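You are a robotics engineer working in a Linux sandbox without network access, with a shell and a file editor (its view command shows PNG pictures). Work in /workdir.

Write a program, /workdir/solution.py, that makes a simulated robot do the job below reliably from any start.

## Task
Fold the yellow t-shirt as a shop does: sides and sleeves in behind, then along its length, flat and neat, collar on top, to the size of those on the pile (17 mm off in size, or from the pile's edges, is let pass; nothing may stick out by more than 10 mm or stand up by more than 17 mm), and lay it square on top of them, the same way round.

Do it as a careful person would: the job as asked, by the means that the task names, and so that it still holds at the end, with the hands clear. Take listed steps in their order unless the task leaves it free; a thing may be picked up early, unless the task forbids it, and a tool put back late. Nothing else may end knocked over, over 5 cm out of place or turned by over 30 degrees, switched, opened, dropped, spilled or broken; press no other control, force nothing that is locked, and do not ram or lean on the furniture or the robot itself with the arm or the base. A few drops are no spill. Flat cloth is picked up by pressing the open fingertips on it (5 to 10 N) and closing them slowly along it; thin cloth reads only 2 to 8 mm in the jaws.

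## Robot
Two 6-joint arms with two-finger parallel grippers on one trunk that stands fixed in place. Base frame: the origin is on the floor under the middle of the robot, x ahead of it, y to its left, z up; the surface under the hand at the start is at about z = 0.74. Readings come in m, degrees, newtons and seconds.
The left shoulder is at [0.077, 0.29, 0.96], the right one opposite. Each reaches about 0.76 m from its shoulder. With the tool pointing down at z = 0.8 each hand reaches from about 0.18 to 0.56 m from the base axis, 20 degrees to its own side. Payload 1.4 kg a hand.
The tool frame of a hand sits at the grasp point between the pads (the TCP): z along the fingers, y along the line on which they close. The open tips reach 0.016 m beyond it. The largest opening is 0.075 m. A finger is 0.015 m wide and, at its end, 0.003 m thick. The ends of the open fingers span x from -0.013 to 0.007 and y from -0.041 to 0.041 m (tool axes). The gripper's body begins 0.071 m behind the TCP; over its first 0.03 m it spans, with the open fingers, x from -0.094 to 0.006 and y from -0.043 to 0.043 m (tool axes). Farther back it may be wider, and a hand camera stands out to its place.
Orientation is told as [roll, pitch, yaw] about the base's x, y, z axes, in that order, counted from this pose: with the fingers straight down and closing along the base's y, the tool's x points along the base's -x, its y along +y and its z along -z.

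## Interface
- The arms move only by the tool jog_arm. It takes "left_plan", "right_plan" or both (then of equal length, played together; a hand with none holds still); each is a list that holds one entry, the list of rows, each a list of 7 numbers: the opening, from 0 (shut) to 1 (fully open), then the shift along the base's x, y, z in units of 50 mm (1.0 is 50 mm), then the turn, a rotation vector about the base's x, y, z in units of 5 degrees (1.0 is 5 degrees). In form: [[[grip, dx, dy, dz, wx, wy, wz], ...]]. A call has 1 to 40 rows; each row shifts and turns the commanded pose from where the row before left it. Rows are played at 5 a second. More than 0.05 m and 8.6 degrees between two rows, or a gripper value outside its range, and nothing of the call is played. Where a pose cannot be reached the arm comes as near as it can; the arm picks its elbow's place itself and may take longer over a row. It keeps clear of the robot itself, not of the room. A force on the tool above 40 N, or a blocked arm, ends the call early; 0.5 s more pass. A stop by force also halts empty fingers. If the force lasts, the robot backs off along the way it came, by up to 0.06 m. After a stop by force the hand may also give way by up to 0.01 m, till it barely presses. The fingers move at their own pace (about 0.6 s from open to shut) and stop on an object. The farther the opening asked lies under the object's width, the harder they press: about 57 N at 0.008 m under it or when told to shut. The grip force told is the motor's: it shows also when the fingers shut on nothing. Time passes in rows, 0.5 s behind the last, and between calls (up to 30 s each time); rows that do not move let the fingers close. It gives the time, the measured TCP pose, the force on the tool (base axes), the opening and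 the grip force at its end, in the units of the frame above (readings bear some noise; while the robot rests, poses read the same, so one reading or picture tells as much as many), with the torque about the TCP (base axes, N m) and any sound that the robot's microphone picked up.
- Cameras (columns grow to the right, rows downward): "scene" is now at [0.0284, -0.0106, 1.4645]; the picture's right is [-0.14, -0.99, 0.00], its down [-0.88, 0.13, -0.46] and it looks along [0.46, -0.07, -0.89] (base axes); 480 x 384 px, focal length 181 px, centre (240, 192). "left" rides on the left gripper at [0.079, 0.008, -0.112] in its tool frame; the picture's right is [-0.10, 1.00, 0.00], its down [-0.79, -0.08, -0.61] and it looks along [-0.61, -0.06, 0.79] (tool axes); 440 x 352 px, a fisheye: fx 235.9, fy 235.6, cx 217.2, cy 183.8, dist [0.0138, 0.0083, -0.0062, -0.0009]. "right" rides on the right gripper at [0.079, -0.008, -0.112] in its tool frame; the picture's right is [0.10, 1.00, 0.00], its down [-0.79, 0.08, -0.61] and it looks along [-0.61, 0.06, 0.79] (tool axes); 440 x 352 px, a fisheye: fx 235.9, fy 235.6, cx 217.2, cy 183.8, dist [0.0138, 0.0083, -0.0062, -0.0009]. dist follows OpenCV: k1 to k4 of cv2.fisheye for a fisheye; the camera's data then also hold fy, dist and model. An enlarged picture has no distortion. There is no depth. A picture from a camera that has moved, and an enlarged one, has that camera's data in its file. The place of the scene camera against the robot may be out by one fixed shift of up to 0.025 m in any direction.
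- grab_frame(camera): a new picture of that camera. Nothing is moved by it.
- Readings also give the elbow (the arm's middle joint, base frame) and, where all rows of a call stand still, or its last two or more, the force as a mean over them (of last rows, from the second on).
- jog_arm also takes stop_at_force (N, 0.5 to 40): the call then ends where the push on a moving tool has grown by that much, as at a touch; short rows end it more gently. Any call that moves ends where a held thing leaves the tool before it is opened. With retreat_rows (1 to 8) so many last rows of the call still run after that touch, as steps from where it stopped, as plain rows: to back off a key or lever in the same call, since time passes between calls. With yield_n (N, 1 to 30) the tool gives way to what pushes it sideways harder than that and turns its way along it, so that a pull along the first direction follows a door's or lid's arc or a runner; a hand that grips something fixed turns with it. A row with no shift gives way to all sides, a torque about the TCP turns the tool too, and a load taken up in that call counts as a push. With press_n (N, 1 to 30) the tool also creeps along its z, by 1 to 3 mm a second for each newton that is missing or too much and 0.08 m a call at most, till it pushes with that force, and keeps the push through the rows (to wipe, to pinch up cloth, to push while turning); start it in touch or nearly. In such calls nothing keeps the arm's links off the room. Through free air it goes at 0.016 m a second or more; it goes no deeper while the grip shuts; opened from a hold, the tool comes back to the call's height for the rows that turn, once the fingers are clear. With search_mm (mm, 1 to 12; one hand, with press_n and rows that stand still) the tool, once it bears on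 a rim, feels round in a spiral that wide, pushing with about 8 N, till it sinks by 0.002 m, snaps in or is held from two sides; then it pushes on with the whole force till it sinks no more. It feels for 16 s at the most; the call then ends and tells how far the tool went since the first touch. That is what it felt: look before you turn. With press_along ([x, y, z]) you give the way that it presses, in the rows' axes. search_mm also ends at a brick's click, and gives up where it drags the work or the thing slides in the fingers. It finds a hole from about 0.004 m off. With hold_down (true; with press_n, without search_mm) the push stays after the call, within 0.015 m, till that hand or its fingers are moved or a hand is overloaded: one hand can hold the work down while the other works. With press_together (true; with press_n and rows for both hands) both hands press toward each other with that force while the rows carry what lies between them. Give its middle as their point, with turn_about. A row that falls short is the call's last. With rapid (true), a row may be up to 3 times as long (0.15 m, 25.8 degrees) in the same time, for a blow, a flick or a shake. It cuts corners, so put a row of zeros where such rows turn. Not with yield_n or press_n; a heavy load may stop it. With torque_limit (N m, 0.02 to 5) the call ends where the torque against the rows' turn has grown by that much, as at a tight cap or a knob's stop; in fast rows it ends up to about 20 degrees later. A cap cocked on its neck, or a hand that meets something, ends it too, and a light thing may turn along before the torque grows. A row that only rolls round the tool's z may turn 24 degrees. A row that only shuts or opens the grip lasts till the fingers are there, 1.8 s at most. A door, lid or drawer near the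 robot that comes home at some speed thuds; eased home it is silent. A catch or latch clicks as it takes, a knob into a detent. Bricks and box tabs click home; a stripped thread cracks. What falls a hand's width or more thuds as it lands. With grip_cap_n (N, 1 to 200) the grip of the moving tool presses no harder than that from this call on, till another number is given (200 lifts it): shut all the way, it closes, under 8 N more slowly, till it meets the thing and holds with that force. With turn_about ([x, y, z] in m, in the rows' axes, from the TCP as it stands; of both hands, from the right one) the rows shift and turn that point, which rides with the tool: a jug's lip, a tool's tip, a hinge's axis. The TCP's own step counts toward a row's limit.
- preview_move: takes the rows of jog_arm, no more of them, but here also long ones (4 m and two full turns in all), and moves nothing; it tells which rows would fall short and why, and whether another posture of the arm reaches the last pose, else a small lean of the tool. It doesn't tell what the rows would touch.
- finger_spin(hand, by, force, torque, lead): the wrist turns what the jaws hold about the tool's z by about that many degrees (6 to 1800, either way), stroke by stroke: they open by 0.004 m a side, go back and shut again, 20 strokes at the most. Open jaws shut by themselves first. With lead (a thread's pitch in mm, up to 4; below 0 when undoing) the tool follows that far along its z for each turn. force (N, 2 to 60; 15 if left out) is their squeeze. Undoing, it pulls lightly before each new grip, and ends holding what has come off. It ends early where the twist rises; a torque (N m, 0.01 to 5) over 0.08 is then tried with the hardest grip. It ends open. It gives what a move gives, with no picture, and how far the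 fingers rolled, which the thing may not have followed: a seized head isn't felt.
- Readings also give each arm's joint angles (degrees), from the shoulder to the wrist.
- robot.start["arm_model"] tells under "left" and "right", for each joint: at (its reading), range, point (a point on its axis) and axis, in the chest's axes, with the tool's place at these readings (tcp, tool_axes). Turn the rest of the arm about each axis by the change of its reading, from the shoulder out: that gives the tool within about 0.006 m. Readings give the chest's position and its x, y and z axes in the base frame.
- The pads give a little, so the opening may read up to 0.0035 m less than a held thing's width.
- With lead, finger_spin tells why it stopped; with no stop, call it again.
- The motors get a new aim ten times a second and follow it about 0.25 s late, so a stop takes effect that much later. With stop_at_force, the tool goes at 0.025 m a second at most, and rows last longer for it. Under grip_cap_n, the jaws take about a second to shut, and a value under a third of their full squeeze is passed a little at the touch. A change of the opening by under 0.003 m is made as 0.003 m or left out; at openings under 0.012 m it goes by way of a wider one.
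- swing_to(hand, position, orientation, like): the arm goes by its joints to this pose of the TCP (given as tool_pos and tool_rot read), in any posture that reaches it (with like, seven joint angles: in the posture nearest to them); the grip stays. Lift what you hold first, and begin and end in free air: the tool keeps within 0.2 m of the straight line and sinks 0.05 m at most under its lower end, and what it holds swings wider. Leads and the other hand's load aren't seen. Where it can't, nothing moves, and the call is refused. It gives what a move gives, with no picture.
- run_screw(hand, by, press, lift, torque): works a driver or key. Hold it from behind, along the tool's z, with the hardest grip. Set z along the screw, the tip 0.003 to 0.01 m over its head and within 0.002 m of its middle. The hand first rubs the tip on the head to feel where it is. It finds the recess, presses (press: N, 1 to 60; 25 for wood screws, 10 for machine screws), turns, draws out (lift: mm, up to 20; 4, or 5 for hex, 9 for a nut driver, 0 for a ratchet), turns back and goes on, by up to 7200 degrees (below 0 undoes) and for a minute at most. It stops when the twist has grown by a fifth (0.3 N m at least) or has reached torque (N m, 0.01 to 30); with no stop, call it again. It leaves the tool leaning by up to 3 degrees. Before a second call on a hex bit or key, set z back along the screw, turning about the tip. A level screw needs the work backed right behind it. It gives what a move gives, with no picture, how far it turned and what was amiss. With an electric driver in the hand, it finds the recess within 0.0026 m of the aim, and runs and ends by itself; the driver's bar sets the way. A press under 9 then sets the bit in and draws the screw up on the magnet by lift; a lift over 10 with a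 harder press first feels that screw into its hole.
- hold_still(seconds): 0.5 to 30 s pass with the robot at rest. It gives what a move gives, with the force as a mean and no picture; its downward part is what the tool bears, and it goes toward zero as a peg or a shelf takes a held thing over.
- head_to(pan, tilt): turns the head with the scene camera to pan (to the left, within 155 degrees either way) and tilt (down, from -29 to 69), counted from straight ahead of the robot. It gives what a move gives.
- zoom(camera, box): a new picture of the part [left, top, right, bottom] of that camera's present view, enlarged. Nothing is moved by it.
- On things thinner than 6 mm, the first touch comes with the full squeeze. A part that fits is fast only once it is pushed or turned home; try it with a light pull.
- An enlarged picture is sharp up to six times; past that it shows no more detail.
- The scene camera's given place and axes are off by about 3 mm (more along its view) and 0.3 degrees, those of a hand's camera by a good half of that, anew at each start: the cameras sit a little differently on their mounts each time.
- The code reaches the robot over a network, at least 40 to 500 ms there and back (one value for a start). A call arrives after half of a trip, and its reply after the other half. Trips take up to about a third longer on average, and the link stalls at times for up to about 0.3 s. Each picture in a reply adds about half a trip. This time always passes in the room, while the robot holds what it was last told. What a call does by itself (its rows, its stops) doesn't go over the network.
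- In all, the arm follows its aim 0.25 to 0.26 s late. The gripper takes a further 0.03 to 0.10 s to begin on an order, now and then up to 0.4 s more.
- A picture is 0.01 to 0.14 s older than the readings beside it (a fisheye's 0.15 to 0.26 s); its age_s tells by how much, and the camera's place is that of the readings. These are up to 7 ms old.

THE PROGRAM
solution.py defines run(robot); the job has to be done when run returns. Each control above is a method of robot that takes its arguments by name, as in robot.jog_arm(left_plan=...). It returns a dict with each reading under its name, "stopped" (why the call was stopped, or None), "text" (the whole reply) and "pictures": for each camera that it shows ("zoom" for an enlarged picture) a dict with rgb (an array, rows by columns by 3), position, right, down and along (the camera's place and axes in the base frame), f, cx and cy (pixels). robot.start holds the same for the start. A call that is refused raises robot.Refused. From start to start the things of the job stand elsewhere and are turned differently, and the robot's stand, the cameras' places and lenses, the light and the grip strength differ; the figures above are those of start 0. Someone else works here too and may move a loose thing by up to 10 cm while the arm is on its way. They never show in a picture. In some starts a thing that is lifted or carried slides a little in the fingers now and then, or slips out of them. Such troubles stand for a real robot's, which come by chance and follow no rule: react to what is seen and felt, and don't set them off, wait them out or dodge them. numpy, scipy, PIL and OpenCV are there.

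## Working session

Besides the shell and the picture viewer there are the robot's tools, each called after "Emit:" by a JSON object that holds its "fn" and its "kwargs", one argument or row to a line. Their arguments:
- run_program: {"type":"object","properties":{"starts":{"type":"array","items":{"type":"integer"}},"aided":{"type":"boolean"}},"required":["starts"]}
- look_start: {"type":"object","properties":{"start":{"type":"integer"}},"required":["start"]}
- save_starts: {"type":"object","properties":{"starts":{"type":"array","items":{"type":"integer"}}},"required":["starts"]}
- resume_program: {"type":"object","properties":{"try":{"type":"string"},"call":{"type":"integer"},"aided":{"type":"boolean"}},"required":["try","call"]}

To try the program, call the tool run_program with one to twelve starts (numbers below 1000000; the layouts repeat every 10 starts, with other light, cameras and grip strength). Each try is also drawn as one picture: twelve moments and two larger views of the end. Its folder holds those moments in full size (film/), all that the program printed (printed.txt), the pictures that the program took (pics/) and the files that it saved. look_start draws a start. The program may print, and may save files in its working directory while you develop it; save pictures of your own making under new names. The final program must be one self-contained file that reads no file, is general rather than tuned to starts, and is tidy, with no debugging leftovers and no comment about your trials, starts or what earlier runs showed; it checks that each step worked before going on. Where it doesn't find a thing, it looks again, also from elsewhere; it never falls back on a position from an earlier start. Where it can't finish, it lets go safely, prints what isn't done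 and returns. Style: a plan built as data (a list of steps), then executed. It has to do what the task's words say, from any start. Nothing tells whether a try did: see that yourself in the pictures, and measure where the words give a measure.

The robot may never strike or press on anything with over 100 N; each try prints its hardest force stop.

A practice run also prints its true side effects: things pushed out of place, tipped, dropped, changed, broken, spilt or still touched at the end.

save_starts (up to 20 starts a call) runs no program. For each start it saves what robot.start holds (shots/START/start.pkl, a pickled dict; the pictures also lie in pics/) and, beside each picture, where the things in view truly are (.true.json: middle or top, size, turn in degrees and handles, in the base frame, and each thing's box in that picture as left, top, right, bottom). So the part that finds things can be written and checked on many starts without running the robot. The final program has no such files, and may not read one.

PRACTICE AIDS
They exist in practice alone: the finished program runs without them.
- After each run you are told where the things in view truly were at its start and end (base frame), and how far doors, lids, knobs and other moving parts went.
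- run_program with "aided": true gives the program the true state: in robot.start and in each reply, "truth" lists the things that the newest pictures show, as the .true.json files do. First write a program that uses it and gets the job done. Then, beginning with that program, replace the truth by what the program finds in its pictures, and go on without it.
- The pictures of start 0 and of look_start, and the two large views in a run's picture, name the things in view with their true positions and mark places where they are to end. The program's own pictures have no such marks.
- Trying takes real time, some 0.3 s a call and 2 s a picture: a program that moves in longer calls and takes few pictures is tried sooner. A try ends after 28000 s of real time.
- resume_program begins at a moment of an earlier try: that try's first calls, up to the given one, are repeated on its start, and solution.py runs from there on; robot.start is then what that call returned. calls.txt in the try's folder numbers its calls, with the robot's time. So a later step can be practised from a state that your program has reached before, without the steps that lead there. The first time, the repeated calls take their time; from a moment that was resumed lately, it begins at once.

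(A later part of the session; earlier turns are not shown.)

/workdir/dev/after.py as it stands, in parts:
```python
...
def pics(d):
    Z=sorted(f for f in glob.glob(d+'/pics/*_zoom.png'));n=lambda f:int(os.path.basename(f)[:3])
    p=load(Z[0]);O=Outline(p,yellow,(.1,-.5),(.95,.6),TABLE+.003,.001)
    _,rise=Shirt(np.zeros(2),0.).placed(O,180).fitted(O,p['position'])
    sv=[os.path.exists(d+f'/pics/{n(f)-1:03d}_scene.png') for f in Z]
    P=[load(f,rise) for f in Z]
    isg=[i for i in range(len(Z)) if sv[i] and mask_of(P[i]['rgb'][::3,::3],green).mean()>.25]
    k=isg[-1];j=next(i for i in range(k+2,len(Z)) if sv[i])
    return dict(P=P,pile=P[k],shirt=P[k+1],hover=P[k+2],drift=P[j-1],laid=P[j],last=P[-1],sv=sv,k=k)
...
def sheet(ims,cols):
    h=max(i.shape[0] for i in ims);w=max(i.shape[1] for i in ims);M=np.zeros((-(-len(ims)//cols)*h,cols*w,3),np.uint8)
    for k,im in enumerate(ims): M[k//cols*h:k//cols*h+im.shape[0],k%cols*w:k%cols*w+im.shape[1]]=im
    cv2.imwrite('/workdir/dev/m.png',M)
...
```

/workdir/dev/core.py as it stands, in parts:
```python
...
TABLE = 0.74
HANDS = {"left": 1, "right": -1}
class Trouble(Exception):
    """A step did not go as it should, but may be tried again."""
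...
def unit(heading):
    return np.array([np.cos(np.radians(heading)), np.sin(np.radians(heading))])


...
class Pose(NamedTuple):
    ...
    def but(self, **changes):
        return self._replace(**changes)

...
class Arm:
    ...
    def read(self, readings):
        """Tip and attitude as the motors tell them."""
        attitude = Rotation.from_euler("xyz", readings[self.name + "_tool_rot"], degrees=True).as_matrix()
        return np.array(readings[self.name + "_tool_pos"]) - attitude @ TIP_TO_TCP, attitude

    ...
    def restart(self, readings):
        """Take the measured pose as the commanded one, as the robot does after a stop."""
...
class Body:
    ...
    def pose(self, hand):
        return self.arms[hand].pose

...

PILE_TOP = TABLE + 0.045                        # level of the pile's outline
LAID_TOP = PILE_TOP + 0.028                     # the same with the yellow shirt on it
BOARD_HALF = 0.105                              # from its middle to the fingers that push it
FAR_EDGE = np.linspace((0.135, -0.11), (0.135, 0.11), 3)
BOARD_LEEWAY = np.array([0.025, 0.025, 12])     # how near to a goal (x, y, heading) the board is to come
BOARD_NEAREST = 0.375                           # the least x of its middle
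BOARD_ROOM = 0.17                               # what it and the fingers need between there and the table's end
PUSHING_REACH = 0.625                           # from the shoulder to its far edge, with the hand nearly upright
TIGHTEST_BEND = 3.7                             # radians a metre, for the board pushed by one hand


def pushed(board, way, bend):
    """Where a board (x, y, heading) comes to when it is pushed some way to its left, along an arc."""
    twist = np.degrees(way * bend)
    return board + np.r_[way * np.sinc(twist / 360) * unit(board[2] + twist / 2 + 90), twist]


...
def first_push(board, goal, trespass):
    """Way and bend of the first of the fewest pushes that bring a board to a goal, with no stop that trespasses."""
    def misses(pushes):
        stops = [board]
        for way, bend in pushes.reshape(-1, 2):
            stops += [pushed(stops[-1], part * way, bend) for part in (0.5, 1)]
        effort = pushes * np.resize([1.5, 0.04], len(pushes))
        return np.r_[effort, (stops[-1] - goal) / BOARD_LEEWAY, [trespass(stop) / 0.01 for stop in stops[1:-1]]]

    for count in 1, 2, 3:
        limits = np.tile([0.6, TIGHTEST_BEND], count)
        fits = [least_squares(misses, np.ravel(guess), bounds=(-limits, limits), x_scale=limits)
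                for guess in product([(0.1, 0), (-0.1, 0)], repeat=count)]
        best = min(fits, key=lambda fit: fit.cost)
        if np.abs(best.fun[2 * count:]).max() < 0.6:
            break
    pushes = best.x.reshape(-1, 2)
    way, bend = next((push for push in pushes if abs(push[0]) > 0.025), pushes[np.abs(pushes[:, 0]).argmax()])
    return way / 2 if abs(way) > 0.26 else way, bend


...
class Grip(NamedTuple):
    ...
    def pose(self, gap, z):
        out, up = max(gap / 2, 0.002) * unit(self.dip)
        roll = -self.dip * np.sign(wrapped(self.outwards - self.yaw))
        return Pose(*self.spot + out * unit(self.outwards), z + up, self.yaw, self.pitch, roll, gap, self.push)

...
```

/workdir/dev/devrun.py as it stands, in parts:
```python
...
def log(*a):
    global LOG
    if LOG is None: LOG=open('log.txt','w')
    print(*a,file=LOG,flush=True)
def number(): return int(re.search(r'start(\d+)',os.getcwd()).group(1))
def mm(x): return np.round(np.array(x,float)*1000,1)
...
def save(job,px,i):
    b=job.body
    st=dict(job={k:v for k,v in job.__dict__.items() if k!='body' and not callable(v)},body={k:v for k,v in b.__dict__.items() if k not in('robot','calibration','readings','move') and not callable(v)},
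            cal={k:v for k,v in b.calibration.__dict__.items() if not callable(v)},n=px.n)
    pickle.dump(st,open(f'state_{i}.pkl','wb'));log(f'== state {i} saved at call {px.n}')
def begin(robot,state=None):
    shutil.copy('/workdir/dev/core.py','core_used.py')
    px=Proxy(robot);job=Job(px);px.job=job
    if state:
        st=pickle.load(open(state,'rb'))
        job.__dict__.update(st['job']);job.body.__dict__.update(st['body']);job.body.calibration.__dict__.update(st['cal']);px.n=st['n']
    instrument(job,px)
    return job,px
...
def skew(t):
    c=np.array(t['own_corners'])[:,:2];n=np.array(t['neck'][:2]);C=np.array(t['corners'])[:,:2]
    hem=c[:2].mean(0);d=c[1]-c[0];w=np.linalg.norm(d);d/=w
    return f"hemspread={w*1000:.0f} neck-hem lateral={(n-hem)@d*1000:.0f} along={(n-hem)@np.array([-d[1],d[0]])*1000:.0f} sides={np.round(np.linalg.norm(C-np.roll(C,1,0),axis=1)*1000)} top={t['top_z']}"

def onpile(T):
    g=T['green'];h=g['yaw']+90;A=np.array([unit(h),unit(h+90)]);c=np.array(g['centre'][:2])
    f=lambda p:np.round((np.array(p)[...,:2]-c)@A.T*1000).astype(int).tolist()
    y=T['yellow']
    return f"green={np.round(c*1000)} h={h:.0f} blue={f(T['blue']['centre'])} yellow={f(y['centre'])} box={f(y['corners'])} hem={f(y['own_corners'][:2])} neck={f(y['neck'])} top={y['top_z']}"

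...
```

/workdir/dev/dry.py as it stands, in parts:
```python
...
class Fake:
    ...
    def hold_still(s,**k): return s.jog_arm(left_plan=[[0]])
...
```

```bash
cd /workdir; python - <<'E'
p='dev/parts/f_job.py';s=open(p).read()
old=s[s.index("PILE_TOP = TABLE + 0.045"):s.index("def pushed(")]
print(old)
new='''PILE_TOP = TABLE + 0.045                        # level of the pile's outline
LAID_TOP = PILE_TOP + 0.028                     # the same with the yellow shirt on it
BOARD_HALF = 0.105                              # from the board's middle to the fingers that push it
BOARD_NEAREST = 0.375                           # the least x of its middle
BOARD_ROOM = 0.17                               # what it and the fingers need between there and the table's end
BOARD_LEEWAY = np.array([0.025, 0.025, 12])     # how near to a goal (x, y, heading) it is to come
FAR_EDGE = np.linspace((0.135, -0.11), (0.135, 0.11), 3)
PUSHING_REACH = 0.625                           # from the shoulder to that edge, with the hand nearly upright
TIGHTEST_BEND = 3.7                             # radians a metre, for the board pushed by one hand


'''
s=s.replace(old,new)
s=s.replace('"""Way and bend of the first of the fewest pushes that bring a board to a goal, with no stop that trespasses."""','"""Way and bend of the first of the fewest pushes that bring a board to a goal without trespassing."""')
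open(p,'w').write(s)
E
python dev/dry.py 'range(10)' | tail -40; awk 'length>120' dev/core.py; cp dev/core.py solution.py; cp dev/core.py dev/final_061.py; rm -rf dev/parts_061; cp -r dev/parts dev/parts_061; diff dev/final_060.py solution.py
```

```text
PILE_TOP = TABLE + 0.045                        # level of the pile's outline
LAID_TOP = PILE_TOP + 0.028                     # the same with the yellow shirt on it
BOARD_HALF = 0.105                              # from its middle to the fingers that push it
FAR_EDGE = np.linspace((0.135, -0.11), (0.135, 0.11), 3)
BOARD_LEEWAY = np.array([0.025, 0.025, 12])     # how near to a goal (x, y, heading) the board is to come
BOARD_NEAREST = 0.375                           # the least x of its middle
BOARD_ROOM = 0.17                               # what it and the fingers need between there and the table's end
PUSHING_REACH = 0.625                           # from the shoulder to its far edge, with the hand nearly upright
TIGHTEST_BEND = 3.7                             # radians a metre, for the board pushed by one hand



0 pushes [(0.19, -0.2), (0.19, -0.2)] end [4. 1. 2.] gap 35 None
0 pushes [(-0.19, -0.2), (-0.19, -0.2)] end [-0.  0.  0.] gap 9 None
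1 pushes [(0.16, -0.4), (0.16, -0.2)] end [-8. -1. -3.] gap 46 None
1 pushes [(-0.16, -0.3), (-0.16, -0.3)] end [ 1.  0. -0.] gap 9 None
2 pushes [(0.2, -0.3), (0.2, -0.4)] end [4. 1. 2.] gap 34 None
2 pushes [(-0.2, -0.4), (-0.2, -0.4)] end [-0.  0.  0.] gap 9 None
3 pushes [(0.17, 3.7), (0.14, -1.8)] end [ 0. -0.  0.] gap 20 None
3 pushes [(-0.14, -1.7), (-0.17, 3.7)] end [-0.  0.  0.] gap -8 None
4 pushes [(0.18, 3.1), (0.17, -1.5)] end [ 0. -0.  0.] gap 25 None
4 pushes [(-0.17, -1.5), (-0.18, 3.1)] end [-0.  0.  0.] gap 5 None
5 pushes [(0.16, 0.6), (0.17, 0.5)] end [5. 1. 2.] gap 34 None
5 pushes [(-0.16, 0.6), (-0.17, 0.6)] end [-1.  0.  0.] gap 7 None
6 pushes [(0.19, 3.7), (0.18, -2.6)] end [ 0. -0.  0.] gap 16 None
6 pushes [(-0.18, -2.6), (-0.19, 3.7)] end [-0.  0.  0.] gap 1 None
7 pushes [(-0.04, -2.4), (0.24, 3.7), (0.2, -1.3)] end [ 0. -0.  0.] gap 33 None
7 pushes [(-0.13, -3.7), (-0.14, 3.7), (-0.14, 3.7)] end [-5. -3.  6.] gap -11 None
8 pushes [(0.19, 0.3), (0.19, 0.4)] end [-6. -1. -2.] gap 45 None
8 pushes [(-0.19, 0.3), (-0.19, 0.3)] end [ 1.  0. -0.] gap 8 None
9 pushes [(0.21, -0.8), (0.21, -0.7)] end [-2. -1. -1.] gap 44 None
9 pushes [(-0.21, -0.8), (-0.21, -0.8)] end [ 0.  0. -0.] gap 7 None
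turn the shirt across the table : lJ4=12#0 rplate=27#5 llean=-30#0 rlean=-24#1
smooth the shirt : rpile=33#1 llean=-17#4 rlean=-25#4
fold the near side in : 
draw the shirt nearer : 
fold the far side in : llean=-4#1
turn the collar towards the robot : lJ6=10#0 rtable=30#0 rlean=-39#0
fold the shoulders over to the hem : lplate=24#0 ltable=18#0 rplate=24#0 rpile=13#3 rtable=22#0 llean=-21#1 rlean=-19#4
make room for the pile : ltable=25#0 rpile=16#1 rtable=16#0 hands=30#4 llean=-19#0 rlean=-26#0
push the pile in front of the shirt : rpile=10#9 rJ4=12#1 rlean=-11#6
line the shirt up with the pile : ltable=23#8 rtable=14#4 llean=-19#8 rlean=-27#4
pull the shirt onto the pile : lplate=15#2 lpile=20#9 rplate=33#1 rpile=15#5 rtable=35#5 hands=34#7 rlean=-7#5
pat the shirt flat : 
push the pile back into its place : rpile=23#5 rJ6=6#9 rJ4=12#1 rlean=-11#7
time 243.49999999999991
242a243,248
> def table_top(r, g, b):
>     """Above zero where a pixel is nearly as bright as the table top, which fills the last rows."""
>     light = r + g + b
>     return light - 0.7 * np.median(light[-10:])
> 
> 
302,305c308,312
<     def area_beyond(self, other):
<         """How much of the colour, in any patch, lies well outside another outline."""
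<         spots = self.low + self.cell * np.argwhere(self.mask)[:, ::-1]
<         return np.sum(other.distance(spots) > 0.006) * self.cell ** 2
---
>     def has_left(self, other):
>         """Whether the colour, in any patch, now shows well away from where it did in another outline's picture."""
>         before = cv2.dilate(other.mask | other.patch, cv2.getStructuringElement(cv2.MORPH_ELLIPSE, (13, 13)))
>         spots = np.argwhere(self.mask) + (self.low - other.low)[::-1] / self.cell
>         return np.sum(map_coordinates(before, spots.T, order=0) == 0) * self.cell ** 2 > 4e-4
546a554
>         self.alarm = None               # the outline that last told of a moved thing; seen again, it tells nothing new
620c628,630
<         if now.area_beyond(outline) > 4e-4:
---
>         moved = now.has_left(outline) and (self.alarm is None or now.has_left(self.alarm))
>         self.alarm = now if moved else None
>         if moved:
659,660c669,674
< BOARD_HALF = 0.105                              # from its middle to the fingers that push it
< BOARD_LEEWAY = np.array([0.025, 0.025, 12])     # how near to a goal (x, y, heading) the board is to come
---
> BOARD_HALF = 0.105                              # from the board's middle to the fingers that push it
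> BOARD_NEAREST = 0.375                           # the least x of its middle
> BOARD_ROOM = 0.17                               # what it and the fingers need between there and the table's end
> BOARD_LEEWAY = np.array([0.025, 0.025, 12])     # how near to a goal (x, y, heading) it is to come
> FAR_EDGE = np.linspace((0.135, -0.11), (0.135, 0.11), 3)
> PUSHING_REACH = 0.625                           # from the shoulder to that edge, with the hand nearly upright
676c690
<     """Way and bend of the first of the fewest pushes that bring a board to a goal, with no stop that trespasses."""
---
>     """Way and bend of the first of the fewest pushes that bring a board to a goal without trespassing."""
680c694
<             stops.append(pushed(stops[-1], way, bend))
---
>             stops += [pushed(stops[-1], part * way, bend) for part in (0.5, 1)]
747a762
>         self.table_end = None       # the y at which the table ends on the right
893c908
<         """Find the flat shirt, whose pattern also gives the camera's true height, and the pile."""
---
>         """Find the flat shirt, whose pattern also gives the camera's true height, the pile and the table's end."""
898a914,915
>         behind_pile = Outline(self.body.wide, table_top, (0.76, -0.8), (0.86, -0.4), TABLE, 0.004)
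>         self.table_end = -0.4 - behind_pile.area / 0.1
996a1014,1016
>         room = np.clip(home[1] - self.table_end - BOARD_ROOM, 0.02, 0.08)
>         least = np.array([self.body.place(BOARD_NEAREST, 0)[0], home[1] - room])
>         shoulder = self.body.place(*self.body.arms["right"].shoulder[:2])
999,1000c1019,1022
<             """How far the board would stand nearer the table's end than at first, or too near the shirt."""
<             return max(0, home[1] - stop[1], 0 if self.laid else 0.31 - norm(stop[:2] - self.shirt.middle))
---
>             """How far the board would stand too near the robot, the table's end or the shirt, or out of reach."""
>             far_edge = stop[:2] + FAR_EDGE @ axes(stop[2])
>             return max(0, *least - stop[:2], *norm(far_edge - shoulder, axis=1) - PUSHING_REACH,
>                        0 if self.laid else 0.02 - self.shirt.distance(far_edge).min())
```

Emit:
{"fn": "run_program", "kwargs": {
  "starts": [1280,1281,1282,1283,1284,1285,1286,1287,1288,1289,1297,1296]
}}

```text
start 1280: the program ran to its end; ended at 307 s after 127 calls; force stops 0; side effects: none; picture: runs/061_start1280/film.png
truly, at the start (base frame, m): yellow t-shirt middle [0.549, -0.022, 0.742], its own corners (two of the hem, then the upper outer ends) [[0.32, -0.191, 0.742], [0.316, 0.142, 0.742], [0.661, 0.232, 0.743], [0.667, -0.273, 0.743]], the middle of its top edge [0.752, -0.019, 0.742], 100% lying open
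truly, at the end (base frame, m): yellow t-shirt middle [0.472, -0.425, 0.803], its own corners (two of the hem, then the upper outer ends) [[0.553, -0.38, 0.801], [0.561, -0.412, 0.804], [0.491, -0.408, 0.806], [0.48, -0.425, 0.795]], the middle of its top edge [0.578, -0.394, 0.792], 27% lying open; folded green t-shirt middle [0.481, -0.421, 0.78], turned -74.0 degrees; folded blue t-shirt middle [0.492, -0.408, 0.759], turned -77.0 degrees; linen board middle [0.487, -0.415, 0.744], turned -76.0 degrees
The shirt lies folded on the pile.

start 1281: the program ran to its end; ended at 296 s after 143 calls; force stops 0; side effects: none; picture: runs/061_start1281/film.png
truly, at the start (base frame, m): yellow t-shirt middle [0.525, 0.045, 0.742], its own corners (two of the hem, then the upper outer ends) [[0.255, -0.048, 0.742], [0.351, 0.271, 0.742], [0.707, 0.254, 0.743], [0.563, -0.229, 0.743]], the middle of its top edge [0.719, -0.013, 0.742], 100% lying open; folded green t-shirt middle [0.436, -0.369, 0.78], turned -77.0 degrees; folded blue t-shirt middle [0.446, -0.356, 0.759], turned -79.0 degrees; linen board middle [0.44, -0.363, 0.744], turned -78.0 degrees
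truly, at the end (base frame, m): yellow t-shirt middle [0.437, -0.378, 0.802], its own corners (two of the hem, then the upper outer ends) [[0.528, -0.355, 0.801], [0.531, -0.377, 0.8], [0.469, -0.346, 0.803], [0.466, -0.38, 0.795]], the middle of its top edge [0.538, -0.353, 0.799], 26% lying open; folded green t-shirt middle [0.441, -0.374, 0.78], turned -83.0 degrees; folded blue t-shirt middle [0.462, -0.362, 0.759], turned -85.0 degrees; linen board middle [0.457, -0.367, 0.744], turned -83.0 degrees
The shirt lies folded on the pile.

start 1282: the program ran to its end; ended at 266 s after 135 calls; force stops 0; side effects: none; picture: runs/061_start1282/film.png
truly, at the start (base frame, m): yellow t-shirt middle [0.525, 0.061, 0.742], its own corners (two of the hem, then the upper outer ends) [[0.25, -0.014, 0.742], [0.366, 0.298, 0.742], [0.721, 0.257, 0.743], [0.544, -0.216, 0.743]], the middle of its top edge [0.715, -0.01, 0.742], 100% lying open; folded green t-shirt middle [0.503, -0.436, 0.78], turned -70.0 degrees; folded blue t-shirt middle [0.512, -0.427, 0.759], turned -73.0 degrees; linen board middle [0.506, -0.43, 0.744], turned -71.0 degrees
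truly, at the end (base frame, m): yellow t-shirt middle [0.485, -0.449, 0.803], its own corners (two of the hem, then the upper outer ends) [[0.561, -0.397, 0.801], [0.567, -0.43, 0.8], [0.523, -0.419, 0.804], [0.505, -0.452, 0.795]], the middle of its top edge [0.585, -0.405, 0.792], 27% lying open; folded green t-shirt middle [0.494, -0.445, 0.78], turned -69.0 degrees; folded blue t-shirt middle [0.509, -0.434, 0.759], turned -71.0 degrees; linen board middle [0.504, -0.436, 0.744], turned -70.0 degrees
The shirt lies folded on the pile.

start 1283: the program ran to its end; ended at 295 s after 128 calls; force stops 0; side effects: none; picture: runs/061_start1283/film.png
truly, at the start (base frame, m): yellow t-shirt middle [0.497, 0.124, 0.742], its own corners (two of the hem, then the upper outer ends) [[0.274, -0.055, 0.742], [0.257, 0.278, 0.742], [0.599, 0.381, 0.743], [0.625, -0.123, 0.743]], the middle of its top edge [0.7, 0.134, 0.742], 100% lying open; folded green t-shirt middle [0.451, -0.359, 0.78], turned -102.0 degrees; folded blue t-shirt middle [0.46, -0.36, 0.759], turned -105.0 degrees; linen board middle [0.457, -0.355, 0.744], turned -104.0 degrees
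truly, at the end (base frame, m): yellow t-shirt middle [0.445, -0.362, 0.803], its own corners (two of the hem, then the upper outer ends) [[0.538, -0.357, 0.801], [0.525, -0.383, 0.801], [0.479, -0.341, 0.803], [0.487, -0.371, 0.796]], the middle of its top edge [0.551, -0.387, 0.792], 27% lying open; folded green t-shirt middle [0.446, -0.363, 0.78], turned -100.0 degrees; folded blue t-shirt middle [0.462, -0.366, 0.759], turned -102.0 degrees; linen board middle [0.459, -0.36, 0.744], turned -101.0 degrees
The shirt lies folded on the pile.

start 1284: the program ran to its end; ended at 282 s after 128 calls; force stops 0; side effects: none; picture: runs/061_start1284/film.png
truly, at the start (base frame, m): yellow t-shirt middle [0.497, 0.01, 0.742], its own corners (two of the hem, then the upper outer ends) [[0.29, -0.186, 0.742], [0.245, 0.144, 0.742], [0.577, 0.275, 0.743], [0.645, -0.225, 0.743]], the middle of its top edge [0.698, 0.037, 0.742], 100% lying open; folded green t-shirt middle [0.469, -0.4, 0.78], turned -98.0 degrees; folded blue t-shirt middle [0.479, -0.404, 0.759], turned -100.0 degrees; linen board middle [0.475, -0.396, 0.744], turned -99.0 degrees
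truly, at the end (base frame, m): yellow t-shirt middle [0.456, -0.39, 0.803], its own corners (two of the hem, then the upper outer ends) [[0.55, -0.38, 0.801], [0.544, -0.4, 0.801], [0.495, -0.396, 0.809], [0.483, -0.387, 0.797]], the middle of its top edge [0.562, -0.415, 0.796], 25% lying open; folded green t-shirt middle [0.462, -0.391, 0.78], turned -98.0 degrees; folded blue t-shirt middle [0.471, -0.395, 0.759], turned -101.0 degrees; linen board middle [0.467, -0.389, 0.744], turned -98.0 degrees
The shirt lies folded on the pile.

start 1285: the program ran to its end; ended at 295 s after 143 calls; force stops 0; side effects: none; picture: runs/061_start1285/film.png
truly, at the start (base frame, m): yellow t-shirt middle [0.465, 0.051, 0.742], its own corners (two of the hem, then the upper outer ends) [[0.186, -0.008, 0.742], [0.32, 0.296, 0.742], [0.671, 0.235, 0.743], [0.468, -0.227, 0.743]], the middle of its top edge [0.65, -0.031, 0.742], 100% lying open; folded green t-shirt middle [0.433, -0.383, 0.78], turned -89.0 degrees; folded blue t-shirt middle [0.443, -0.379, 0.759], turned -91.0 degrees; linen board middle [0.438, -0.378, 0.744], turned -90.0 degrees
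truly, at the end (base frame, m): yellow t-shirt middle [0.415, -0.387, 0.802], its own corners (two of the hem, then the upper outer ends) [[0.505, -0.368, 0.801], [0.507, -0.402, 0.802], [0.457, -0.356, 0.803], [0.433, -0.4, 0.797]], the middle of its top edge [0.524, -0.385, 0.792], 26% lying open; folded green t-shirt middle [0.422, -0.384, 0.78], turned -90.0 degrees; folded blue t-shirt middle [0.441, -0.381, 0.759], turned -92.0 degrees; linen board middle [0.437, -0.381, 0.744], turned -91.0 degrees
The shirt lies folded on the pile.

start 1286: the program ran to its end; ended at 259 s after 136 calls; force stops 0; side effects: none; picture: runs/061_start1286/film.png
truly, at the start (base frame, m): yellow t-shirt middle [0.473, 0.041, 0.742], its own corners (two of the hem, then the upper outer ends) [[0.267, -0.157, 0.742], [0.22, 0.173, 0.742], [0.551, 0.307, 0.743], [0.622, -0.193, 0.743]], the middle of its top edge [0.674, 0.07, 0.742], 100% lying open
truly, at the end (base frame, m): yellow t-shirt middle [0.506, -0.387, 0.802], its own corners (two of the hem, then the upper outer ends) [[0.595, -0.365, 0.8], [0.593, -0.4, 0.8], [0.529, -0.353, 0.807], [0.529, -0.403, 0.798]], the middle of its top edge [0.616, -0.384, 0.792], 27% lying open; folded green t-shirt middle [0.511, -0.382, 0.78], turned -91.0 degrees; folded blue t-shirt middle [0.522, -0.382, 0.759], turned -94.0 degrees; linen board middle [0.518, -0.377, 0.744], turned -94.0 degrees
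The shirt lies folded on the pile.

start 1287: the program ran to its end; ended at 294 s after 146 calls; force stops 0; side effects: none; picture: runs/061_start1287/film.png
truly, at the start (base frame, m): yellow t-shirt middle [0.481, 0.055, 0.742], its own corners (two of the hem, then the upper outer ends) [[0.239, -0.095, 0.742], [0.262, 0.237, 0.742], [0.613, 0.298, 0.743], [0.578, -0.205, 0.743]], the middle of its top edge [0.683, 0.04, 0.742], 100% lying open; folded green t-shirt middle [0.473, -0.44, 0.78], turned -120.0 degrees; folded blue t-shirt middle [0.482, -0.436, 0.759], turned -122.0 degrees; linen board middle [0.48, -0.438, 0.744], turned -121.0 degrees
truly, at the end (base frame, m): yellow t-shirt middle [0.454, -0.441, 0.802], its own corners (two of the hem, then the upper outer ends) [[0.543, -0.465, 0.801], [0.535, -0.485, 0.8], [0.507, -0.44, 0.804], [0.472, -0.456, 0.795]], the middle of its top edge [0.559, -0.469, 0.793], 26% lying open; folded green t-shirt middle [0.459, -0.44, 0.78], turned -110.0 degrees; folded blue t-shirt middle [0.471, -0.438, 0.759], turned -113.0 degrees; linen board middle [0.467, -0.443, 0.744], turned -110.0 degrees
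The shirt lies folded on the pile.

start 1288: the program ran to its end; ended at 261 s after 143 calls; force stops 0; side effects: none; picture: runs/061_start1288/film.png
truly, at the start (base frame, m): yellow t-shirt middle [0.513, 0.041, 0.742], its own corners (two of the hem, then the upper outer ends) [[0.239, -0.039, 0.742], [0.35, 0.275, 0.742], [0.705, 0.24, 0.743], [0.537, -0.235, 0.743]], the middle of its top edge [0.704, -0.027, 0.742], 100% lying open; folded green t-shirt middle [0.412, -0.434, 0.78], turned -89.0 degrees; folded blue t-shirt middle [0.422, -0.43, 0.759], turned -92.0 degrees; linen board middle [0.417, -0.429, 0.744], turned -91.0 degrees
truly, at the end (base frame, m): yellow t-shirt middle [0.421, -0.435, 0.803], its own corners (two of the hem, then the upper outer ends) [[0.507, -0.428, 0.801], [0.509, -0.449, 0.8], [0.458, -0.407, 0.81], [0.409, -0.395, 0.799]], the middle of its top edge [0.53, -0.43, 0.792], 27% lying open; folded green t-shirt middle [0.425, -0.436, 0.78], turned -93.0 degrees; folded blue t-shirt middle [0.435, -0.436, 0.759], turned -96.0 degrees; linen board middle [0.431, -0.432, 0.744], turned -94.0 degrees
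The shirt lies folded on the pile.

start 1289: the program ran to its end; ended at 305 s after 155 calls; force stops 0; side effects: none; picture: runs/061_start1289/film.png
truly, at the start (base frame, m): yellow t-shirt middle [0.549, 0.052, 0.742], its own corners (two of the hem, then the upper outer ends) [[0.401, -0.193, 0.742], [0.27, 0.113, 0.742], [0.555, 0.329, 0.743], [0.753, -0.135, 0.743]], the middle of its top edge [0.735, 0.131, 0.742], 100% lying open; folded green t-shirt middle [0.514, -0.449, 0.78], turned -63.0 degrees; folded blue t-shirt middle [0.52, -0.445, 0.759], turned -65.0 degrees; linen board middle [0.516, -0.442, 0.744], turned -64.0 degrees
truly, at the end (base frame, m): yellow t-shirt middle [0.509, -0.446, 0.802], its own corners (two of the hem, then the upper outer ends) [[0.578, -0.41, 0.8], [0.595, -0.43, 0.801], [0.547, -0.424, 0.804], [0.574, -0.442, 0.803]], the middle of its top edge [0.613, -0.402, 0.792], 28% lying open; folded green t-shirt middle [0.511, -0.448, 0.78], turned -66.0 degrees; folded blue t-shirt middle [0.529, -0.436, 0.759], turned -69.0 degrees; linen board middle [0.526, -0.437, 0.744], turned -67.0 degrees
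The shirt lies folded on the pile.

start 1297: the program ran to its end; ended at 335 s after 178 calls; force stops 0; side effects: none; picture: runs/061_start1297/film.png
truly, at the start (base frame, m): yellow t-shirt middle [0.481, 0.055, 0.742], its own corners (two of the hem, then the upper outer ends) [[0.239, -0.095, 0.742], [0.262, 0.237, 0.742], [0.613, 0.298, 0.743], [0.578, -0.205, 0.743]], the middle of its top edge [0.683, 0.041, 0.742], 100% lying open; folded green t-shirt middle [0.473, -0.439, 0.78], turned -120.0 degrees; folded blue t-shirt middle [0.482, -0.436, 0.759], turned -122.0 degrees; linen board middle [0.48, -0.438, 0.744], turned -121.0 degrees
truly, at the end (base frame, m): yellow t-shirt middle [0.468, -0.43, 0.803], its own corners (two of the hem, then the upper outer ends) [[0.547, -0.47, 0.804], [0.539, -0.484, 0.803], [0.52, -0.434, 0.804], [0.479, -0.473, 0.799]], the middle of its top edge [0.568, -0.477, 0.796], 26% lying open; folded green t-shirt middle [0.473, -0.426, 0.78], turned -117.0 degrees; folded blue t-shirt middle [0.485, -0.424, 0.759], turned -119.0 degrees; linen board middle [0.481, -0.431, 0.744], turned -116.0 degrees
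The shirt lies folded on the pile.

start 1296: the program ran to its end; ended at 271 s after 129 calls; force stops 0; side effects: none; picture: runs/061_start1296/film.png
truly, at the start (base frame, m): yellow t-shirt middle [0.473, 0.041, 0.742], its own corners (two of the hem, then the upper outer ends) [[0.267, -0.157, 0.742], [0.22, 0.173, 0.742], [0.551, 0.307, 0.743], [0.622, -0.193, 0.743]], the middle of its top edge [0.674, 0.069, 0.742], 100% lying open; folded green t-shirt middle [0.513, -0.392, 0.78], turned -93.0 degrees; folded blue t-shirt middle [0.523, -0.392, 0.759], turned -96.0 degrees; linen board middle [0.518, -0.388, 0.744], turned -94.0 degrees
truly, at the end (base frame, m): yellow t-shirt middle [0.5, -0.373, 0.803], its own corners (two of the hem, then the upper outer ends) [[0.585, -0.36, 0.802], [0.589, -0.385, 0.801], [0.551, -0.354, 0.804], [0.53, -0.415, 0.799]], the middle of its top edge [0.61, -0.371, 0.792], 26% lying open; folded green t-shirt middle [0.502, -0.369, 0.78], turned -92.0 degrees; folded blue t-shirt middle [0.524, -0.369, 0.759], turned -93.0 degrees; linen board middle [0.521, -0.369, 0.744], turned -92.0 degrees
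The shirt lies folded on the pile.
```

```bash
cd /workdir; python dev/after.py laid 'runs/061*'
```

```text
061 1280 edges n/f/r/l [ 1. -5. -1.  1.] LW [216. 183.] seat [-4. -1.  1.] before LW [226. 182. 220.] at [309.  10.   3.]
061 1281 edges n/f/r/l [ -8. -13.  -0.   1.] LW [217. 183.] seat [-11.  -1.   2.] before LW [231. 181. 225.] at [301.  19.   1.]
061 1282 edges n/f/r/l [ -6. -12.  -3.   2.] LW [216. 186.] seat [-8. -1.  0.] before LW [221. 184. 219.] at [307.  15.   1.]
061 1283 edges n/f/r/l [ 1. -7. -4. -0.] LW [214. 184.] seat [-4. -0. -1.] before LW [231. 185. 224.] at [304.   9.   3.]
061 1284 edges n/f/r/l [ 5. -2.  2. -2.] LW [217. 178.] seat [ 1.  0. -0.] before LW [228. 178. 220.] at [303.  15.   1.]
061 1285 edges n/f/r/l [ -6. -12.   0.   0.] LW [217. 180.] seat [-9. -1.  1.] before LW [226. 180. 226.] at [304.  10.   1.]
061 1286 edges n/f/r/l [ 5. -1. -6. -3.] LW [220. 184.] seat [ 3. -3. -1.] before LW [229. 183. 221.] at [301.  16.   1.]
061 1287 edges n/f/r/l [-0. -3.  2.  1.] LW [216. 180.] seat [-1. -1.  2.] before LW [225. 180. 220.] at [301.   9.   2.]
061 1288 edges n/f/r/l [5. 4. 0. 3.] LW [221. 186.] seat [ 3. -1.  2.] before LW [228. 182. 223.] at [296.   6.  -3.]
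061 1289 edges n/f/r/l [-4. -7. -1.  4.] LW [220. 187.] seat [-7.  1. -0.] before LW [233. 183. 228.] at [301.   6.  -1.]
061 1296 edges n/f/r/l [-8. -7. -1. -4.] LW [223. 179.] seat [-7. -2. -1.] before LW [231. 178. 226.] at [314.   4.  -1.]
061 1297 edges n/f/r/l [ 2.  2.  0. -7.] LW [223. 174.] seat [-1. -3.  0.] before LW [228. 176. 222.] at [299.   6.   0.]
[ -1.2  -5.2  -0.9  -0.4 218.3 182.   -3.7  -1.1   0.4 228.2 181.1 222.8 303.3  10.4   0.6]
[4.7 5.4 2.2 3.1 2.8 3.6 4.5 1.2 1.1 3.1 2.7 2.9 4.6 4.7 1.5]
```

View /workdir/dev/m.png

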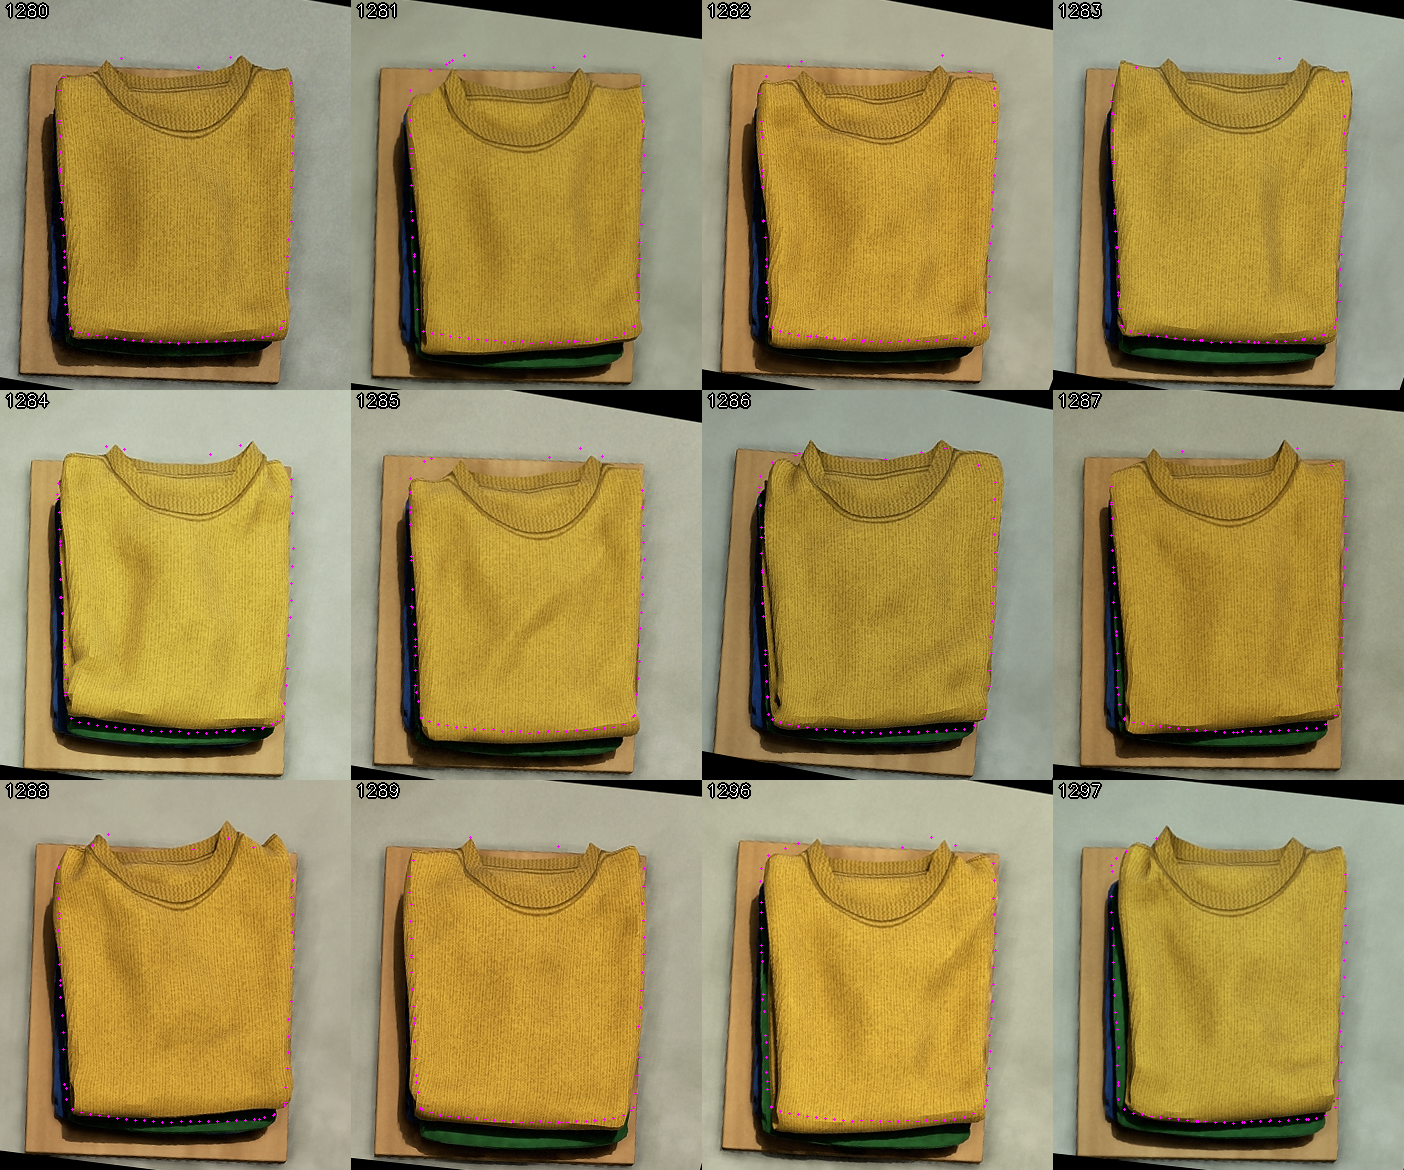

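```bash
cd /workdir; cat > dev/last.py <<'E'
import sys;sys.path.insert(0,'/workdir/dev')
from after import *
ims=[]
for d in sorted(sum((glob.glob(a) for a in sys.argv[1:]),[])):
    im=cv2.imread(sorted(glob.glob(d+'/pics/*_zoom.png'))[-1]);s=380/im.shape[1];im=cv2.resize(im,None,fx=s,fy=s,interpolation=cv2.INTER_AREA);cv2.putText(im,d[-4:],(4,18),0,.6,(255,255,255),2);ims.append(im)
sheet(ims,4)
E
python dev/last.py 'runs/061*'
```

```text
(no output)
```

View /workdir/dev/m.png

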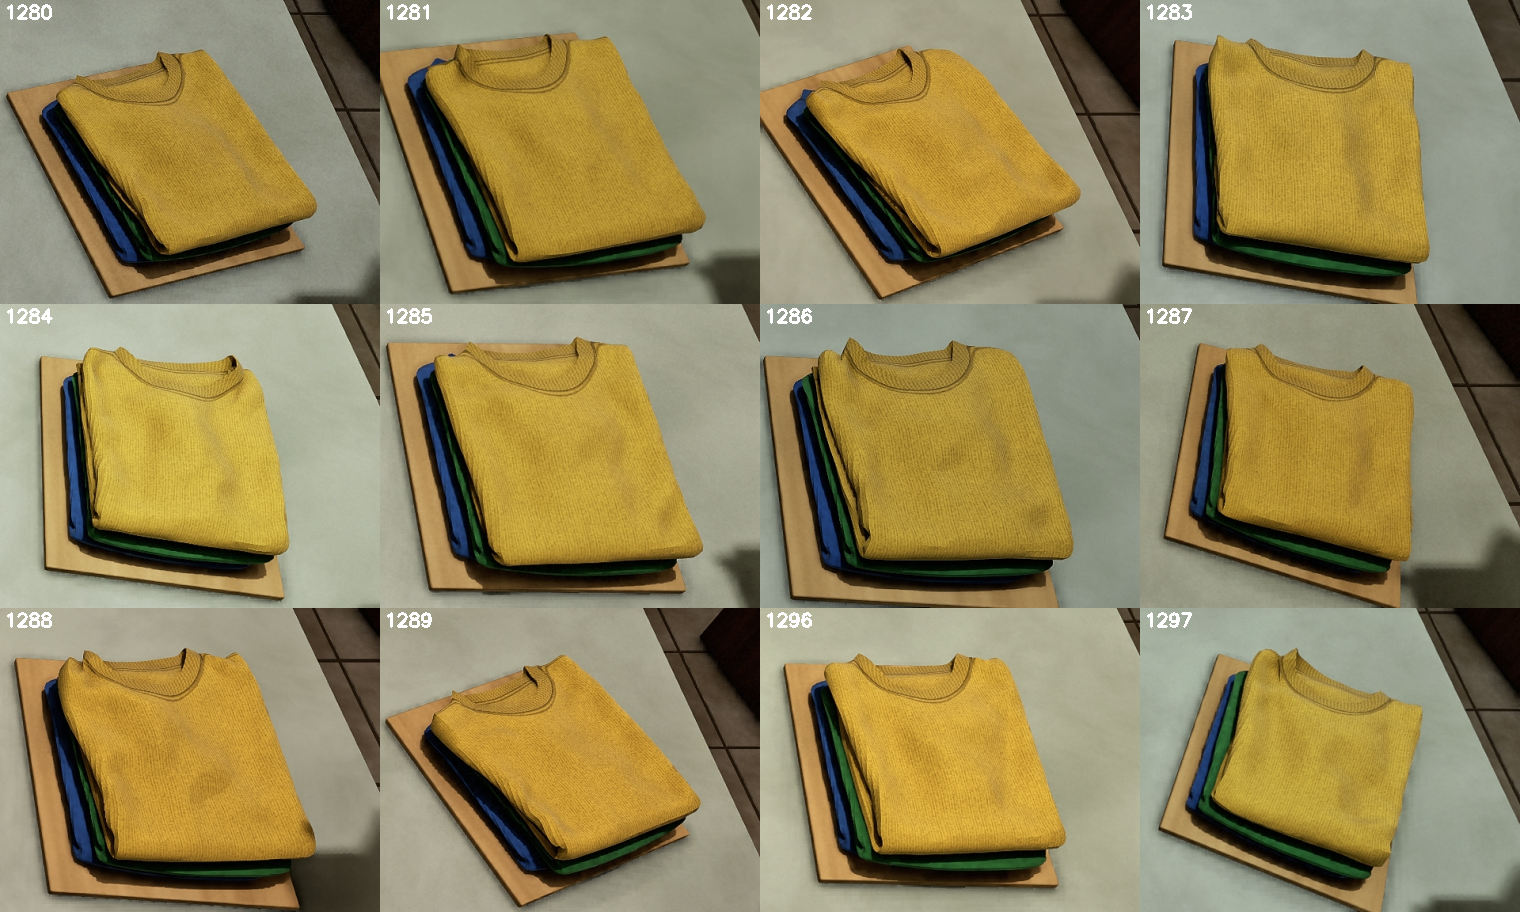

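```bash
cd /workdir; cat > dev/inject.py <<'E'
from devrun import *
import sys
CASES={0:(3,'l',.25),1:(3,'r',.25),2:(3,'l',.7),3:(5,'r',.7),4:(5,'l',.4),5:(7,'l',.2),6:(7,'r',.5),7:(7,'l',.8),8:(11,'l',.25),9:(11,'r',.6),10:(11,'lr',.75),11:None}
def inject(job,px,case):
    body=job.body;old=body.move;done=set()
    if case is None:
        for name in('slide','fold_side','fold_length'):
            pass
        hover=body.hover
        def moved(poses,outline,h):
            if px.tag in('s1','s3','s7','s9','s11','s13') and px.tag not in done:
                done.add(px.tag);a=np.random.default_rng(len(done)).uniform(0,360);s=.03*unit(a)
                outline=copy.copy(outline);outline.low=outline.low+s;outline.points=outline.points+s
                poses={k:p.moved(s) for k,p in poses.items()};log('INJECT moved',mm(s))
            return hover(poses,outline,h)
        body.hover=moved;return
    step,hands,part=case;hands=[h for h in HANDS if h[0] in hands]
    def move(w):
        if done or px.tag!=f's{step}' or sys._getframe(1).f_code.co_name!='carry': return old(w)
        done.add(1);k=int(part*len(w['left']));log('INJECT slip',case)
        old({h:p[:k] for h,p in w.items()})
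        old({h:[body.pose(h).but(gap=.04)]*4+[body.pose(h).but(gap=.04).moved(up=u) for u in(.015,.03,.03)]+[body.pose(h).moved(up=.03)]*4 for h in hands})
        px.zoom(camera='scene',box=[130,70,390,278])
        body.readings,body.astray=px.hold_still(seconds=.5),True
        for arm in body.arms.values(): arm.restart(body.readings)
        raise Trouble('a move ended early (slip)')
    body.move=move
def go(robot,cases=CASES,base=1300):
    job,px=begin(robot);inject(job,px,cases[number()-base])
    core.print=lambda *a:(log('PRINT',*a),print(*a))
    old=core.carry_out
    def carry_out(j,st):
        i=next(i for i,s in enumerate(core.PLAN) if s is st);px.tag=f's{i}';log('##',i,st.what);f=old(j,st)
        if not f: save(job,px,i)
        if px.truth and i in(5,7,8,11,12,13): log('TRUTH',i,skew(px.truth),onpile(px.T) if i>10 else '')
        return f
    core.carry_out=carry_out;core.Job,J=(lambda r:job),core.Job
    core.run(px)
E
cat > solution.py <<'E'
import sys; sys.path.insert(0,'/workdir/dev')
from inject import go
def run(robot):
    go(robot)
E
python -c "import solution"
```

```text
(no output)
```

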